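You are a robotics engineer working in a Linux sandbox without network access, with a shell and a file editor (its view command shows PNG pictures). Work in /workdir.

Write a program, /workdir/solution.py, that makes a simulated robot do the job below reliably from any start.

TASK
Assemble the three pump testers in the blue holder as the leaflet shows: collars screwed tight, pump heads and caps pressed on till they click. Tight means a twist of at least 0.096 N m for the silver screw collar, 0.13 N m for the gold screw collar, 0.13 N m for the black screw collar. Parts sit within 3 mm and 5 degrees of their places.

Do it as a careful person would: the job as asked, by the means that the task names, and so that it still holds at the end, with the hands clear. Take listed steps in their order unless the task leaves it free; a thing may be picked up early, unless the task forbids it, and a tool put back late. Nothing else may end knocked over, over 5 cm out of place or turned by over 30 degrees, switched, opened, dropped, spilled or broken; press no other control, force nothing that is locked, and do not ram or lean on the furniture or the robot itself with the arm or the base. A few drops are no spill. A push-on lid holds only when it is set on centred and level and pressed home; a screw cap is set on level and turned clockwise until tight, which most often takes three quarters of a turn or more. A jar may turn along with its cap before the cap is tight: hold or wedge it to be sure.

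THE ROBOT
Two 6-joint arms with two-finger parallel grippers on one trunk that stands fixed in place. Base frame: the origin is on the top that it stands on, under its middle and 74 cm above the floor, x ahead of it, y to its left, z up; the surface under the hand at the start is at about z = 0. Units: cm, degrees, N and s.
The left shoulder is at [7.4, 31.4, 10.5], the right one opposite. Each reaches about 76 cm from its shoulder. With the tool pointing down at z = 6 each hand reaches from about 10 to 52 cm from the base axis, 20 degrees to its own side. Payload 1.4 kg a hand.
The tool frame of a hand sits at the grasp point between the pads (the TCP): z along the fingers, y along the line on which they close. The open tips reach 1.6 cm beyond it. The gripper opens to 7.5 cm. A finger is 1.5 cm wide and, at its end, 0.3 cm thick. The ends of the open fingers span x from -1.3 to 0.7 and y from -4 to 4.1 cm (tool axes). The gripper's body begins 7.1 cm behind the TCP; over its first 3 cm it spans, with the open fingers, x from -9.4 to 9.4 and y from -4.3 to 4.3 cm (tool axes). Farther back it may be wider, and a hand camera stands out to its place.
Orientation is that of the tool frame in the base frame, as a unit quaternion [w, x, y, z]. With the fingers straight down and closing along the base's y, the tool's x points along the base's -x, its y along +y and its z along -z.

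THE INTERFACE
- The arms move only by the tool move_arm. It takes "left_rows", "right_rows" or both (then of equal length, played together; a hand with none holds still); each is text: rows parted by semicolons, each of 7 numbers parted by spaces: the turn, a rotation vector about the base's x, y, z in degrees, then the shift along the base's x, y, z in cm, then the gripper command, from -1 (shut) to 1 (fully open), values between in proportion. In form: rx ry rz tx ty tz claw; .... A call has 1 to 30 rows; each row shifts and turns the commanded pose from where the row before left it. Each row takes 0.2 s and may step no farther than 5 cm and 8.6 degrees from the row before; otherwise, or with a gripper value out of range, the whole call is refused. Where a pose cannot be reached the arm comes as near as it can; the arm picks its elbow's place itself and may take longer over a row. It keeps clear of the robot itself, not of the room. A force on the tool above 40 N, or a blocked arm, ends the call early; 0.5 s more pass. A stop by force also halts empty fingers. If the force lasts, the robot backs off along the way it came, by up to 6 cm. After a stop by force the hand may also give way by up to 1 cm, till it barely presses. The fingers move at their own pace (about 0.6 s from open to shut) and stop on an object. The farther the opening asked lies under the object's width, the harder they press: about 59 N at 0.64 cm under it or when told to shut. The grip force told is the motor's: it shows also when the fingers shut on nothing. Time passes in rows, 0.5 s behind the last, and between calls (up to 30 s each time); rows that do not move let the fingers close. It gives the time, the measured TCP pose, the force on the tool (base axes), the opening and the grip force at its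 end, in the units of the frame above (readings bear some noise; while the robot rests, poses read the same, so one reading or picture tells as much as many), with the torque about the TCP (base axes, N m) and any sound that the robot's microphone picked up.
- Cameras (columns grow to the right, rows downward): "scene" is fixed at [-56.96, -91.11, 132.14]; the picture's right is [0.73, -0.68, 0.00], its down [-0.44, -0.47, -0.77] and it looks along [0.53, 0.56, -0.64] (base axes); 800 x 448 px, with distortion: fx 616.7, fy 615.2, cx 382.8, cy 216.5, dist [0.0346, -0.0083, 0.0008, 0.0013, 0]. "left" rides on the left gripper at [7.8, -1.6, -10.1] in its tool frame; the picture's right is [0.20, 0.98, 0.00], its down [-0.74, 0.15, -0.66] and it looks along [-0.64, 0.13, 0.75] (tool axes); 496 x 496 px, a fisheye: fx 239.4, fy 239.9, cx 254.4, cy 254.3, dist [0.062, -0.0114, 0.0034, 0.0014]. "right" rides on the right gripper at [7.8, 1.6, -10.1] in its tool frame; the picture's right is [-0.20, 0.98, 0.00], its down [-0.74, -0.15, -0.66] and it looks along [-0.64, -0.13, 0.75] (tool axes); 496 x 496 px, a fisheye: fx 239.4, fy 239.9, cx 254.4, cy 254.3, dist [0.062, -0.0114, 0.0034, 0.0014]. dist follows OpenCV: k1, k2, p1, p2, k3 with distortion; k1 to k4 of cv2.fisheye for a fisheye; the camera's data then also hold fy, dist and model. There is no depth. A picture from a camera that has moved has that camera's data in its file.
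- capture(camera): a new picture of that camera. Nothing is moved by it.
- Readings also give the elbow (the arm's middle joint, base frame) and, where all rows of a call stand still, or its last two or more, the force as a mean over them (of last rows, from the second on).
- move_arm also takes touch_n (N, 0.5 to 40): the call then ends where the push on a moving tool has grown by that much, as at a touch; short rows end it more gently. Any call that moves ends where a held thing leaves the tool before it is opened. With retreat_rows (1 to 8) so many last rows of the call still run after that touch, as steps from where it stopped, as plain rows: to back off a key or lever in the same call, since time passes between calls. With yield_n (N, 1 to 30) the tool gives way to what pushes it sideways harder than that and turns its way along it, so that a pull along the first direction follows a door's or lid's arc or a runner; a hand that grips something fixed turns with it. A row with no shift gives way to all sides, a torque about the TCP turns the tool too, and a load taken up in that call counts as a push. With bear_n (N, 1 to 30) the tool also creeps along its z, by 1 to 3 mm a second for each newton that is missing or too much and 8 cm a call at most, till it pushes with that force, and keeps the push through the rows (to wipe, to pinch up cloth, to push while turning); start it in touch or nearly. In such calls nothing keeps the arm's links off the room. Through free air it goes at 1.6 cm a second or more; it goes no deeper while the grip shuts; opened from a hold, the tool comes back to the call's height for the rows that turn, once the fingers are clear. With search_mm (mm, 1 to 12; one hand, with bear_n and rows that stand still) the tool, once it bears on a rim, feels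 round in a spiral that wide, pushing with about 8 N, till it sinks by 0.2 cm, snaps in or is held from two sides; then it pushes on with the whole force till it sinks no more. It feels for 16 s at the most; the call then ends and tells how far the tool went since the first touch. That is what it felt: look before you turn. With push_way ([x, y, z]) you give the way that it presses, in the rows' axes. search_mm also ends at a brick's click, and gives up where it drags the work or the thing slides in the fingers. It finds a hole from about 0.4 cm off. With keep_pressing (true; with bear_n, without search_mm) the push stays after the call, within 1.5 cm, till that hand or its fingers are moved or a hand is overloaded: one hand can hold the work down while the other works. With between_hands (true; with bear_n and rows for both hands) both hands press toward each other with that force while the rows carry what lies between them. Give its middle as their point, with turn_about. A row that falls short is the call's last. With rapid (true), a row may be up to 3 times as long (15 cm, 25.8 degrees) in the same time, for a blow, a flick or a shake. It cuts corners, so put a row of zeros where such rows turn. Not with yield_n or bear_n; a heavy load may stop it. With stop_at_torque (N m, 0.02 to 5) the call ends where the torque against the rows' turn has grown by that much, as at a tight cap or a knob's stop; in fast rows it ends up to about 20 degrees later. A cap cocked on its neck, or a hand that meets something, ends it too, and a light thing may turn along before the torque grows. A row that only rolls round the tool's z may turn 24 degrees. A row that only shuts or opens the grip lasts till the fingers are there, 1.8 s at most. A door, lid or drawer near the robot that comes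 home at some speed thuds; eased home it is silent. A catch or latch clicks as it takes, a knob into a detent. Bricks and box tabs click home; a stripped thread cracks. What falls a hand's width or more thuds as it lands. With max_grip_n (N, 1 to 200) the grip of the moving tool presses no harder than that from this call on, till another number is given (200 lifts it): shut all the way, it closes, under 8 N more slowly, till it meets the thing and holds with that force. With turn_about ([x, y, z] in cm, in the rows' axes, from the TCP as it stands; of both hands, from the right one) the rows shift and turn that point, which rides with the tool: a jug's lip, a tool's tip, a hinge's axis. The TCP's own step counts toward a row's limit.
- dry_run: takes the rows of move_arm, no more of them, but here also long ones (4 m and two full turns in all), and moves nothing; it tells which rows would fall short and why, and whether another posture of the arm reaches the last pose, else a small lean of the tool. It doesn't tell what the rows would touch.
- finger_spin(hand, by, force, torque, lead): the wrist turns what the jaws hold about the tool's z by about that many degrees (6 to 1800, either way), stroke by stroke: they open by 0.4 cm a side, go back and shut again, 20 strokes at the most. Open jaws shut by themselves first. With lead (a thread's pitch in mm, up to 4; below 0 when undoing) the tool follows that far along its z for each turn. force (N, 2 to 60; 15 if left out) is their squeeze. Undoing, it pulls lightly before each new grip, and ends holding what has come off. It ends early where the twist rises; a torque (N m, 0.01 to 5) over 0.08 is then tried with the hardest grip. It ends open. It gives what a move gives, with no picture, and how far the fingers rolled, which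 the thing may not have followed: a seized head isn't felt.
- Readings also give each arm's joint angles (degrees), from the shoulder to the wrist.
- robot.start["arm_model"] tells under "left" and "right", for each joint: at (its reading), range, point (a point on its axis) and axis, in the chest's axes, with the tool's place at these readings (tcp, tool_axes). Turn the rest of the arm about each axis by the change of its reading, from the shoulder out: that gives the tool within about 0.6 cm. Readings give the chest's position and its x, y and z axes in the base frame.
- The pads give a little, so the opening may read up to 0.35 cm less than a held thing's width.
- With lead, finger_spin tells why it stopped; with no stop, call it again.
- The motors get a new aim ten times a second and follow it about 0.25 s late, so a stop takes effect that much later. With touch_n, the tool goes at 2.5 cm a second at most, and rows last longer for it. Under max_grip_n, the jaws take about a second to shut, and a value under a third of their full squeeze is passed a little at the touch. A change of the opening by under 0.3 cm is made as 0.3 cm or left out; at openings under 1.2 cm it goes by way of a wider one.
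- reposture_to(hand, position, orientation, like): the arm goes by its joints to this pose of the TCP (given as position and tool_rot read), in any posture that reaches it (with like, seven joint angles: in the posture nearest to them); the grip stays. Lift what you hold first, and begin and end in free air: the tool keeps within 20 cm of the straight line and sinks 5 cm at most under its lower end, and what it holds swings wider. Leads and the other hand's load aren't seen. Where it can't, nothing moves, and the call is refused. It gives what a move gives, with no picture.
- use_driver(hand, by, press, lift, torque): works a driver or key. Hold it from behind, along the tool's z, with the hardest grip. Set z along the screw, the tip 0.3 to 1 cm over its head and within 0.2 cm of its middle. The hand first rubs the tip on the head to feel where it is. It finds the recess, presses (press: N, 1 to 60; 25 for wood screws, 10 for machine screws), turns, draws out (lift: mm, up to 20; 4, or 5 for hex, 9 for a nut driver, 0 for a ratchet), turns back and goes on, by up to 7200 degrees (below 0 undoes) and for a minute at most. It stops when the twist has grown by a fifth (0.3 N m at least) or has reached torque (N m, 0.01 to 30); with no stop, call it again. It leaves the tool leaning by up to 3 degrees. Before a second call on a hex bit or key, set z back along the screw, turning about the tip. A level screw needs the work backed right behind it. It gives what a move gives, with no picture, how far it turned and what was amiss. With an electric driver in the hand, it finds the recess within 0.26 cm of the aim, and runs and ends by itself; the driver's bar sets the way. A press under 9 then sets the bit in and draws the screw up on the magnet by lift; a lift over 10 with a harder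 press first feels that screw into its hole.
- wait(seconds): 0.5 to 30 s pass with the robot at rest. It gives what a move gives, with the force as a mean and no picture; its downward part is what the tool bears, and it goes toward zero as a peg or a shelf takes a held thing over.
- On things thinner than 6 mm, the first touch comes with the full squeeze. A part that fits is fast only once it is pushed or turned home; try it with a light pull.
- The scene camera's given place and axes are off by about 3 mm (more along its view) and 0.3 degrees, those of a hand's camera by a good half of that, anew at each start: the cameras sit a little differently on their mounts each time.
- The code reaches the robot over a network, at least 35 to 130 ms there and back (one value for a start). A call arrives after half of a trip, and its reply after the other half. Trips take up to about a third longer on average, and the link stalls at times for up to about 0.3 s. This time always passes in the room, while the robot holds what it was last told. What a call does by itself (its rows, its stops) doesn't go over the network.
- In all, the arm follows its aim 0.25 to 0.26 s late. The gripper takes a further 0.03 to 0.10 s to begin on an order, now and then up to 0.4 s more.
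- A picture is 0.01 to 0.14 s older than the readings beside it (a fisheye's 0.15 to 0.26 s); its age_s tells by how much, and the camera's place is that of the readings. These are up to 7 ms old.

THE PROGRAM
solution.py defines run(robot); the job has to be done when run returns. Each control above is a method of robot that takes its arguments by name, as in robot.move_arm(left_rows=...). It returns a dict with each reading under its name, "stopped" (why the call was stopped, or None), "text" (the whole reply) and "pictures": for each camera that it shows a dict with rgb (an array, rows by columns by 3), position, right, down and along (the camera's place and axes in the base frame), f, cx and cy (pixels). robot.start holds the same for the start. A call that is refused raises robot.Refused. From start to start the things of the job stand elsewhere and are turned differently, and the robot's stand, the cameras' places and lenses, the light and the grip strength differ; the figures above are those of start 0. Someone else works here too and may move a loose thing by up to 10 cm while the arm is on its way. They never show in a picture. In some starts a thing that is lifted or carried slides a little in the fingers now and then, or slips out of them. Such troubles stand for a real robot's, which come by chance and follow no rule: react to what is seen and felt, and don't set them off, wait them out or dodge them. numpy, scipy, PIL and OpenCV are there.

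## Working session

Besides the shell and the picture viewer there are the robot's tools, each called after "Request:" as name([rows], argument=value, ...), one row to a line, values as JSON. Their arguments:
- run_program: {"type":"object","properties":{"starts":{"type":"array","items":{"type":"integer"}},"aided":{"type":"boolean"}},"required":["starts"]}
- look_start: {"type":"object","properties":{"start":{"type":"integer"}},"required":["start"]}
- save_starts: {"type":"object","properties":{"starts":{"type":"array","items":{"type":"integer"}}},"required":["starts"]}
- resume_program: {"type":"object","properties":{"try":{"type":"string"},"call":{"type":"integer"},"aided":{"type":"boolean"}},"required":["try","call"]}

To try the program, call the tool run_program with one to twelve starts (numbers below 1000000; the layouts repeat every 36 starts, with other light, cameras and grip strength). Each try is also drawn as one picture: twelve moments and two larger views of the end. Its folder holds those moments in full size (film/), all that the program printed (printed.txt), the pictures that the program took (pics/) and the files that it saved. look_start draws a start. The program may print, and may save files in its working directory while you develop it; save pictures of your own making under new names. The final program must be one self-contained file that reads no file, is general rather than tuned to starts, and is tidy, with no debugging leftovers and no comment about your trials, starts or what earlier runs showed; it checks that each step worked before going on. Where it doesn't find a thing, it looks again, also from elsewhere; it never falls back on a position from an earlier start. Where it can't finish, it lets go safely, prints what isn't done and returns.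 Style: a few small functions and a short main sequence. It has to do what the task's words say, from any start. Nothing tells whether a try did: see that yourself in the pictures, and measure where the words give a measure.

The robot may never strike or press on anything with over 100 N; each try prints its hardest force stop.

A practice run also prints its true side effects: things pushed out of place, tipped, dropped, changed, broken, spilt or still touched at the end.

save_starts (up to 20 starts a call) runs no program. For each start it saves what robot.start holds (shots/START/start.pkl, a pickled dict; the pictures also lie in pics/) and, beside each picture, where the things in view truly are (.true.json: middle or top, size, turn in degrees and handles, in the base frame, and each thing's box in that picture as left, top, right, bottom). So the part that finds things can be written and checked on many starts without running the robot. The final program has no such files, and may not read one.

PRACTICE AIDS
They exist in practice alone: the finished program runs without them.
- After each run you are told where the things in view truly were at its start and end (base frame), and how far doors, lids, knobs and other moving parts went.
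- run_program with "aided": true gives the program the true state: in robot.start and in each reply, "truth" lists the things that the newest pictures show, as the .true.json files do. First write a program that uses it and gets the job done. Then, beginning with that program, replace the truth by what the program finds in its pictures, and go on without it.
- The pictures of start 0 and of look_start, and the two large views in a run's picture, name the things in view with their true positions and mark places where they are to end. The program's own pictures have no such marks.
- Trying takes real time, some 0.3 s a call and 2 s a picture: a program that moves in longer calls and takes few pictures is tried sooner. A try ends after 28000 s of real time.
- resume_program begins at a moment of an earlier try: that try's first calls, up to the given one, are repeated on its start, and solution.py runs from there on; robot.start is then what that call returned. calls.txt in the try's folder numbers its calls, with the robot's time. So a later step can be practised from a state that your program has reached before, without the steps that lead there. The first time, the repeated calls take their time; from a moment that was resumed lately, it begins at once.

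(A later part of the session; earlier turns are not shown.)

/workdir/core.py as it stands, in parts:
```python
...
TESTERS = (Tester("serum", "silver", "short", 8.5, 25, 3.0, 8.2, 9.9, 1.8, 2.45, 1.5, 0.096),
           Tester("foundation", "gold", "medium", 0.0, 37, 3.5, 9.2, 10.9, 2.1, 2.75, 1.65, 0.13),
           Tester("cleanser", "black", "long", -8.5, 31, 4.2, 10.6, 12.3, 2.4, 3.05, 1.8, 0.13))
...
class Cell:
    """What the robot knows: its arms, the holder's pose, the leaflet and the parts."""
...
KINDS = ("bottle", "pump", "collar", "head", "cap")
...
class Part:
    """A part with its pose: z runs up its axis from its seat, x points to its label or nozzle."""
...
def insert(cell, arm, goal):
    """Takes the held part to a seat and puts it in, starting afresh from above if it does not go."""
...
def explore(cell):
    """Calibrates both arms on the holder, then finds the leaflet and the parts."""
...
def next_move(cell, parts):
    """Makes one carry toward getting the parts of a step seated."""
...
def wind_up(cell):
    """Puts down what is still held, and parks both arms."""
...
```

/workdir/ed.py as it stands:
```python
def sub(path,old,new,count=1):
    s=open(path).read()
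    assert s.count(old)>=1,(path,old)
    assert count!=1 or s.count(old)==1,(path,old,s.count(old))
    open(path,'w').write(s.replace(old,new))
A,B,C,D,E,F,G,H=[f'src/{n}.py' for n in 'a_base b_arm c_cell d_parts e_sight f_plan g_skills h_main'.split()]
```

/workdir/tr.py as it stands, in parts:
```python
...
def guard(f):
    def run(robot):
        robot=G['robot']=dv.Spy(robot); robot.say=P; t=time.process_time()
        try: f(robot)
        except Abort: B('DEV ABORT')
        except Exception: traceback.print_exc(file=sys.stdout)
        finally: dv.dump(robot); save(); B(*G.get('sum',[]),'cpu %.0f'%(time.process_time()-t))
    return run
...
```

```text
truly, at the start (base frame, cm): serum tester bottle middle [15.2, -13.5, 4.1], turned -112.0 degrees; foundation tester bottle middle [23.1, -13.5, 4.6], turned -84.0 degrees; medium dip tube pump middle [38.0, 45.0, 8.0], turned -90.0 degrees; cleanser tester bottle middle [25.3, -33.3, 5.3], turned -70.0 degrees; long dip tube pump middle [38.0, 39.0, 7.3], turned -90.0 degrees; silver screw collar middle [20.5, 1.8, 0.9], turned -54.0 degrees; silver pump head middle [14.2, 24.7, 0.8], turned 1.0 degrees; silver rimmed cap middle [11.0, 5.7, 1.4], turned 56.0 degrees; gold screw collar middle [13.3, 13.6, 0.9], turned 159.0 degrees; gold rimmed cap middle [34.1, 56.4, 1.6], turned 120.0 degrees; black screw collar middle [47.1, -41.9, 0.9], turned -3.0 degrees; black pump head middle [25.5, 28.3, 0.8], turned -179.0 degrees; black rimmed cap middle [21.9, 11.2, 1.8], turned 18.0 degrees; tester leaflet middle [46.0, -15.0, 13.3], turned -97.0 degrees; carton leaflet middle [50.6, 31.0, 13.3], turned 90.0 degrees; eye cream box middle [71.0, -28.5, 1.7], turned 90.0 degrees
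truly, at the end (base frame, cm): serum tester bottle middle [15.2, -13.5, 4.1], turned -112.0 degrees; short dip tube pump middle [38.0, 33.0, 8.5], turned -90.0 degrees; foundation tester bottle middle [23.1, -13.5, 4.6], turned -84.0 degrees; medium dip tube pump middle [38.0, 45.0, 8.0], turned -90.0 degrees; cleanser tester bottle middle [25.3, -33.3, 5.3], turned -70.0 degrees; long dip tube pump middle [38.0, 39.0, 7.3], turned -90.0 degrees; silver screw collar middle [20.5, 1.8, 0.9], turned -54.0 degrees; silver rimmed cap middle [11.0, 5.7, 1.4], turned 56.0 degrees; gold screw collar middle [13.3, 13.6, 0.9], turned 159.0 degrees; gold rimmed cap middle [34.1, 56.4, 1.6], turned 120.0 degrees; black screw collar middle [47.1, -41.9, 0.9], turned -3.0 degrees; black pump head middle [25.5, 28.3, 0.8], turned -179.0 degrees; black rimmed cap middle [21.9, 11.2, 1.8], turned 18.0 degrees; carton leaflet middle [50.6, 31.0, 13.3], turned 90.0 degrees; tester leaflet middle [46.0, -15.0, 13.3], turned -97.0 degrees
Traceback (most recent call last):
  File "/workdir/tr.py", line 125, in run
    try: f(robot)
         ~^^^^^^^
  File "/workdir/core.py", line 2075, in run
    explore(cell)
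    ~~~~~~~^^^^^^
  File "/workdir/tr.py", line 31, in g
    r=f(*a,**k)
  File "/workdir/core.py", line 1964, in explore
    calibrate_arm(cell, arm)
    ~~~~~~~~~~~~~^^^^^^^^^^^
  File "/workdir/core.py", line 949, in calibrate_arm
    cell.go(arm, p[i], R[i])
    ~~~~~~~^^^^^^^^^^^^^^^^^
  File "/workdir/core.py", line 741, in go
    arm.travel(p, R, self.solids(arm))
    ~~~~~~~~~~^^^^^^^^^^^^^^^^^^^^^^^^
  File "/workdir/tr.py", line 31, in g
    r=f(*a,**k)
  File "/workdir/core.py", line 652, in travel
    aims = self.route(inverse(self.shoulder, p, R), solids, margin)
  File "/workdir/core.py", line 643, in route
    if not (barred := self.barred(aims, self.opening)):
                      ~~~~~~~~~~~^^^^^^^^^^^^^^^^^^^^
  File "/workdir/core.py", line 482, in barred
    text = self.robot.dry_run(**self.rows(aims[tried], opening)[1])["text"]
           ~~~~~~~~~~~~~~~~~~^^^^^^^^^^^^^^^^^^^^^^^^^^^^^^^^^^^^^^
  File "/workdir/dv.py", line 18, in call
    if name=='dry_run': s.dry=getattr(s,'dry',0)+1; 'every row' in r['text'] or s.say('  dry',r['text'][:110])
                              ~~~~~~~~~~~~~~~~~~^~
TypeError: unsupported operand type(s) for +: 'function' and 'int'
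[11 17] cpu 0

start 58: the program ran to its end; ended at 18 s after 11 calls; force stops 0; side effects: none; picture: runs/035_start58/film.png
truly, at the start (base frame, cm): serum tester bottle middle [7.9, -5.2, 4.1], turned -36.0 degrees; short dip tube pump middle [38.0, 33.0, 8.5], turned -90.0 degrees; foundation tester bottle middle [30.3, -16.5, 4.6], turned 45.0 degrees; medium dip tube pump middle [38.0, 45.0, 8.0], turned -90.0 degrees; cleanser tester bottle middle [16.4, 2.8, 5.3], turned 72.0 degrees; long dip tube pump middle [38.0, 39.0, 7.3], turned -90.0 degrees; silver screw collar middle [33.7, -31.5, 0.9], turned 10.0 degrees; silver pump head middle [18.4, 39.0, 0.8], turned -87.0 degrees; silver rimmed cap middle [19.0, 44.7, 1.4], turned -175.0 degrees; gold screw collar middle [22.4, -5.8, 0.9], turned 170.0 degrees; gold pump head middle [29.8, 31.2, 0.8], turned -28.0 degrees; gold rimmed cap middle [23.5, 26.4, 1.6], turned 105.0 degrees; black screw collar middle [30.1, -25.7, 0.9], turned 110.0 degrees; black pump head middle [21.0, 12.5, 0.8], turned -33.0 degrees; black rimmed cap middle [15.1, -12.6, 1.8], turned 98.0 degrees; tester leaflet middle [53.4, -15.0, 13.3], turned -90.0 degrees
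truly, at the end (base frame, cm): serum tester bottle middle [7.9, -5.2, 4.1], turned -36.0 degrees; short dip tube pump middle [38.0, 33.0, 8.5], turned -90.0 degrees; foundation tester bottle middle [30.3, -16.5, 4.6], turned 45.0 degrees; medium dip tube pump middle [38.0, 45.0, 8.0], turned -90.0 degrees; cleanser tester bottle middle [16.4, 2.8, 5.3], turned 72.0 degrees; long dip tube pump middle [38.0, 39.0, 7.3], turned -90.0 degrees; silver screw collar middle [33.7, -31.5, 0.9], turned 10.0 degrees; silver pump head middle [18.4, 39.0, 0.8], turned -87.0 degrees; silver rimmed cap middle [19.0, 44.7, 1.4], turned -175.0 degrees; gold screw collar middle [22.4, -5.8, 0.9], turned 170.0 degrees; gold pump head middle [29.8, 31.2, 0.8], turned -28.0 degrees; gold rimmed cap middle [23.5, 26.4, 1.6], turned 105.0 degrees; black screw collar middle [30.1, -25.7, 0.9], turned 110.0 degrees; black pump head middle [21.0, 12.5, 0.8], turned -33.0 degrees; black rimmed cap middle [15.1, -12.6, 1.8], turned 98.0 degrees; carton leaflet middle [50.6, 31.0, 13.3], turned 90.0 degrees
Traceback (most recent call last):
  File "/workdir/tr.py", line 125, in run
    try: f(robot)
         ~^^^^^^^
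  File "/workdir/core.py", line 2075, in run
    explore(cell)
    ~~~~~~~^^^^^^
  File "/workdir/tr.py", line 31, in g
    r=f(*a,**k)
  File "/workdir/core.py", line 1964, in explore
    calibrate_arm(cell, arm)
    ~~~~~~~~~~~~~^^^^^^^^^^^
  File "/workdir/core.py", line 949, in calibrate_arm
    cell.go(arm, p[i], R[i])
    ~~~~~~~^^^^^^^^^^^^^^^^^
  File "/workdir/core.py", line 741, in go
    arm.travel(p, R, self.solids(arm))
    ~~~~~~~~~~^^^^^^^^^^^^^^^^^^^^^^^^
  File "/workdir/tr.py", line 31, in g
    r=f(*a,**k)
  File "/workdir/core.py", line 652, in travel
    aims = self.route(inverse(self.shoulder, p, R), solids, margin)
  File "/workdir/core.py", line 643, in route
    if not (barred := self.barred(aims, self.opening)):
                      ~~~~~~~~~~~^^^^^^^^^^^^^^^^^^^^
  File "/workdir/core.py", line 482, in barred
    text = self.robot.dry_run(**self.rows(aims[tried], opening)[1])["text"]
           ~~~~~~~~~~~~~~~~~~^^^^^^^^^^^^^^^^^^^^^^^^^^^^^^^^^^^^^^
  File "/workdir/dv.py", line 18, in call
    if name=='dry_run': s.dry=getattr(s,'dry',0)+1; 'every row' in r['text'] or s.say('  dry',r['text'][:110])
                              ~~~~~~~~~~~~~~~~~~^~
TypeError: unsupported operand type(s) for +: 'function' and 'int'
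[11 17] cpu 0

start 59: the program ran to its end; ended at 17 s after 11 calls; force stops 0; side effects: none; picture: runs/035_start59/film.png
truly, at the start (base frame, cm): serum tester bottle middle [19.4, -42.8, 4.1], turned 75.0 degrees; short dip tube pump middle [38.0, 13.0, 8.5], turned -90.0 degrees; foundation tester bottle middle [31.6, -33.3, 4.6], turned 151.0 degrees; medium dip tube pump middle [38.0, 25.0, 8.0], turned -90.0 degrees; cleanser tester bottle middle [21.5, -53.5, 5.3], turned -136.0 degrees; long dip tube pump middle [38.0, 19.0, 7.3], turned -90.0 degrees; silver pump head middle [29.0, 21.4, 0.8], turned -45.0 degrees; silver rimmed cap middle [27.0, 8.5, 1.4], turned 178.0 degrees; gold screw collar middle [18.9, -2.7, 0.9], turned 74.0 degrees; gold pump head middle [30.1, 26.4, 0.8], turned -54.0 degrees; gold rimmed cap middle [21.1, 15.8, 1.6], turned 67.0 degrees; black screw collar middle [22.7, -17.4, 0.9], turned 3.0 degrees; black pump head middle [18.5, -8.7, 0.8], turned 49.0 degrees; black rimmed cap middle [9.6, -14.4, 1.8], turned -83.0 degrees; tester leaflet middle [54.0, -36.2, 13.3], turned -90.0 degrees; carton leaflet middle [50.6, 11.0, 13.3], turned 90.0 degrees
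truly, at the end (base frame, cm): serum tester bottle middle [19.4, -42.8, 4.1], turned 75.0 degrees; short dip tube pump middle [38.0, 13.0, 8.5], turned -90.0 degrees; foundation tester bottle middle [31.6, -33.3, 4.6], turned 151.0 degrees; medium dip tube pump middle [38.0, 25.0, 8.0], turned -90.0 degrees; cleanser tester bottle middle [21.5, -53.5, 5.3], turned -136.0 degrees; long dip tube pump middle [38.0, 19.0, 7.3], turned -90.0 degrees; silver screw collar middle [18.8, -22.9, 0.9], turned -110.0 degrees; silver pump head middle [29.0, 21.4, 0.8], turned -45.0 degrees; silver rimmed cap middle [27.0, 8.5, 1.4], turned 178.0 degrees; gold screw collar middle [18.9, -2.7, 0.9], turned 74.0 degrees; gold pump head middle [30.1, 26.4, 0.8], turned -54.0 degrees; gold rimmed cap middle [21.1, 15.8, 1.6], turned 67.0 degrees; black screw collar middle [22.7, -17.4, 0.9], turned 3.0 degrees; black pump head middle [18.5, -8.7, 0.8], turned 49.0 degrees; black rimmed cap middle [9.6, -14.4, 1.8], turned -83.0 degrees; tester leaflet middle [54.0, -36.2, 13.3], turned -90.0 degrees
Traceback (most recent call last):
  File "/workdir/tr.py", line 125, in run
    try: f(robot)
         ~^^^^^^^
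  File "/workdir/core.py", line 2075, in run
    explore(cell)
    ~~~~~~~^^^^^^
  File "/workdir/tr.py", line 31, in g
    r=f(*a,**k)
  File "/workdir/core.py", line 1964, in explore
    calibrate_arm(cell, arm)
    ~~~~~~~~~~~~~^^^^^^^^^^^
  File "/workdir/core.py", line 949, in calibrate_arm
    cell.go(arm, p[i], R[i])
    ~~~~~~~^^^^^^^^^^^^^^^^^
  File "/workdir/core.py", line 741, in go
    arm.travel(p, R, self.solids(arm))
    ~~~~~~~~~~^^^^^^^^^^^^^^^^^^^^^^^^
  File "/workdir/tr.py", line 31, in g
    r=f(*a,**k)
  File "/workdir/core.py", line 652, in travel
    aims = self.route(inverse(self.shoulder, p, R), solids, margin)
  File "/workdir/core.py", line 643, in route
    if not (barred := self.barred(aims, self.opening)):
                      ~~~~~~~~~~~^^^^^^^^^^^^^^^^^^^^
  File "/workdir/core.py", line 482, in barred
    text = self.robot.dry_run(**self.rows(aims[tried], opening)[1])["text"]
           ~~~~~~~~~~~~~~~~~~^^^^^^^^^^^^^^^^^^^^^^^^^^^^^^^^^^^^^^
  File "/workdir/dv.py", line 18, in call
    if name=='dry_run': s.dry=getattr(s,'dry',0)+1; 'every row' in r['text'] or s.say('  dry',r['text'][:110])
                              ~~~~~~~~~~~~~~~~~~^~
TypeError: unsupported operand type(s) for +: 'function' and 'int'
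[11 17] cpu 0
```

```bash
cd /workdir && cat dv.py && python3 - <<'EOF'
from ed import *
sub('dv.py',"s.dry=getattr(s,'dry',0)+1; ","")
EOF
cat > solution.py <<'EOF'
import sys;sys.path.insert(0,'/workdir')
import core,tr
from core import *
def go(robot):
    cell = Cell(robot)
    cell.parts = [Part(kind, tester) for kind in KINDS for tester in TESTERS]
    core.explore(cell)
    core.next_move(cell,cell.parts[:3])
    core.wind_up(cell)
run=tr.guard(go)
EOF
```

```text
"""dev helpers: spy on the robot, checkpoints"""
import pickle, io, time, os, numpy as np
class Spy:
    def __init__(s, robot):
        s.robot=robot; s.start=robot.start; s.Refused=robot.Refused; s.n=0; s.log=[]; s.truth={}; s.clock=0; s.say=print
        s.note(robot.start)
    def note(s,r):
        t=r.get('truth')
        if t:
            for x in (t['things'] if isinstance(t,dict) else t): s.truth[x['name']]=dict(x,n=s.n)
        if 'clock' in r: s.clock=r['clock']
    def __getattr__(s,name):
        if name.startswith('__'): raise AttributeError(name)
        f=getattr(s.robot,name)
        def call(**k):
            r=f(**k); s.n+=1; s.note(r)
            s.log.append(dict(n=s.n,name=name,args=k,r={a:b for a,b in r.items() if a!='pictures'}))
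            if name=='dry_run': s.dry=getattr(s,'dry',0)+1; 'every row' in r['text'] or s.say('  dry',r['text'][:110])
            elif name!='capture':
                odd=[l for l in r['text'].split('\n') if l.strip() and not l.startswith(('left_','right_','chest','clock')) and 'joints allow' not in l and not l.startswith('stops so far')]
                if odd or r['stopped']: s.say('  !!','|'.join(odd),'| stopped:',r['stopped'])
            return r
        return call
class P(pickle.Pickler):
    def persistent_id(s,o): return 'robot' if isinstance(o,Spy) else None
    def reducer_override(s,o):
        if isinstance(o,np.ndarray) and o.dtype==np.float32 and o.ndim==3 and o.shape[2]==3 and o.shape[0]>400:
            import cv2
            return unpng,(cv2.imencode('.png',o.astype(np.uint8))[1].tobytes(),)
        return NotImplemented
def unpng(b):
    import cv2
    return cv2.imdecode(np.frombuffer(b,np.uint8),1).astype(np.float32)
def save(obj,path):
    with open(path,'wb') as f: P(f).dump(obj)
def load(path,robot=None):
    class U(pickle.Unpickler):
        def persistent_load(s,i): return robot
    with open(path,'rb') as f: return U(f).load()
def checkpoint(cell,name,**extra):
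    r=cell.robot
    save(dict(cell=cell,n=r.n,truth=r.truth,**extra),f'ck_{name}.pkl')
    print(f'CHECKPOINT {name} call {r.n} clock {r.clock}',flush=True)
def restore(path,robot):
    d=load(path,robot); robot.n=d['n']; robot.truth=d['truth']; return d
def dump(robot): pickle.dump(robot.log,open('log.pkl','wb'))
```

Request:
run_program(starts=[58], aided=true)

```text
start 58: the program ran to its end; ended at 259 s after 172 calls; force stops 0; side effects: none; picture: runs/036_start58/film.png
truly, at the start (base frame, cm): serum tester bottle middle [7.9, -5.2, 4.1], turned -36.0 degrees; short dip tube pump middle [38.0, 33.0, 8.5], turned -90.0 degrees; foundation tester bottle middle [30.3, -16.5, 4.6], turned 45.0 degrees; medium dip tube pump middle [38.0, 45.0, 8.0], turned -90.0 degrees; cleanser tester bottle middle [16.4, 2.8, 5.3], turned 72.0 degrees; long dip tube pump middle [38.0, 39.0, 7.3], turned -90.0 degrees; silver screw collar middle [33.7, -31.5, 0.9], turned 10.0 degrees; silver pump head middle [18.4, 39.0, 0.8], turned -87.0 degrees; silver rimmed cap middle [19.0, 44.7, 1.4], turned -175.0 degrees; gold screw collar middle [22.4, -5.8, 0.9], turned 170.0 degrees; gold pump head middle [29.8, 31.2, 0.8], turned -28.0 degrees; gold rimmed cap middle [23.5, 26.4, 1.6], turned 105.0 degrees; black screw collar middle [30.1, -25.7, 0.9], turned 110.0 degrees; black pump head middle [21.0, 12.5, 0.8], turned -33.0 degrees; black rimmed cap middle [15.1, -12.6, 1.8], turned 98.0 degrees; tester leaflet middle [53.4, -15.0, 13.3], turned -90.0 degrees
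truly, at the end (base frame, cm): serum tester bottle middle [7.9, -5.2, 4.1], turned -36.0 degrees; short dip tube pump middle [38.0, 33.0, 8.5], turned -90.0 degrees; foundation tester bottle middle [31.6, 8.0, 5.2], turned 90.0 degrees; medium dip tube pump middle [38.0, 45.0, 8.0], turned -90.0 degrees; cleanser tester bottle middle [16.4, 2.8, 5.3], turned 72.0 degrees; long dip tube pump middle [38.0, 39.0, 7.3], turned -90.0 degrees; silver screw collar middle [33.7, -31.5, 0.9], turned 10.0 degrees; silver pump head middle [18.4, 39.0, 0.8], turned -87.0 degrees; silver rimmed cap middle [19.0, 44.7, 1.4], turned -175.0 degrees; gold pump head middle [29.8, 31.2, 0.8], turned -28.0 degrees; gold rimmed cap middle [23.5, 26.4, 1.6], turned 105.0 degrees; black screw collar middle [30.1, -25.7, 0.9], turned 110.0 degrees; black pump head middle [21.0, 12.5, 0.8], turned -33.0 degrees; black rimmed cap middle [15.1, -12.6, 1.8], turned 98.0 degrees; carton leaflet middle [50.6, 31.0, 13.3], turned 90.0 degrees
[172 259] fbo0 cpu 42
```

```bash
cd /workdir && cp dev_solution.py solution.py && cat solution.py && grep -c . runs/036_start58/trace.txt && grep -n "dry\|leave\|PICK\|DONE" runs/036_start58/trace.txt | cut -c1-200
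```

```text
import sys;sys.path.insert(0,'/workdir')
import core,tr
run=tr.guard(core.run)
123
82:[125 150] PICK foundation bottle right at [ 30.25 -16.39   4.6 ] grasp 0 pitch 15 spin 270 score 0.99  T-B [0.09 0.   0.  ] tilt 0/0
120:[169 252] DONE foundation bottle hops 0 time 101 T-B [0. 0. 0.] tilt 0/0
```

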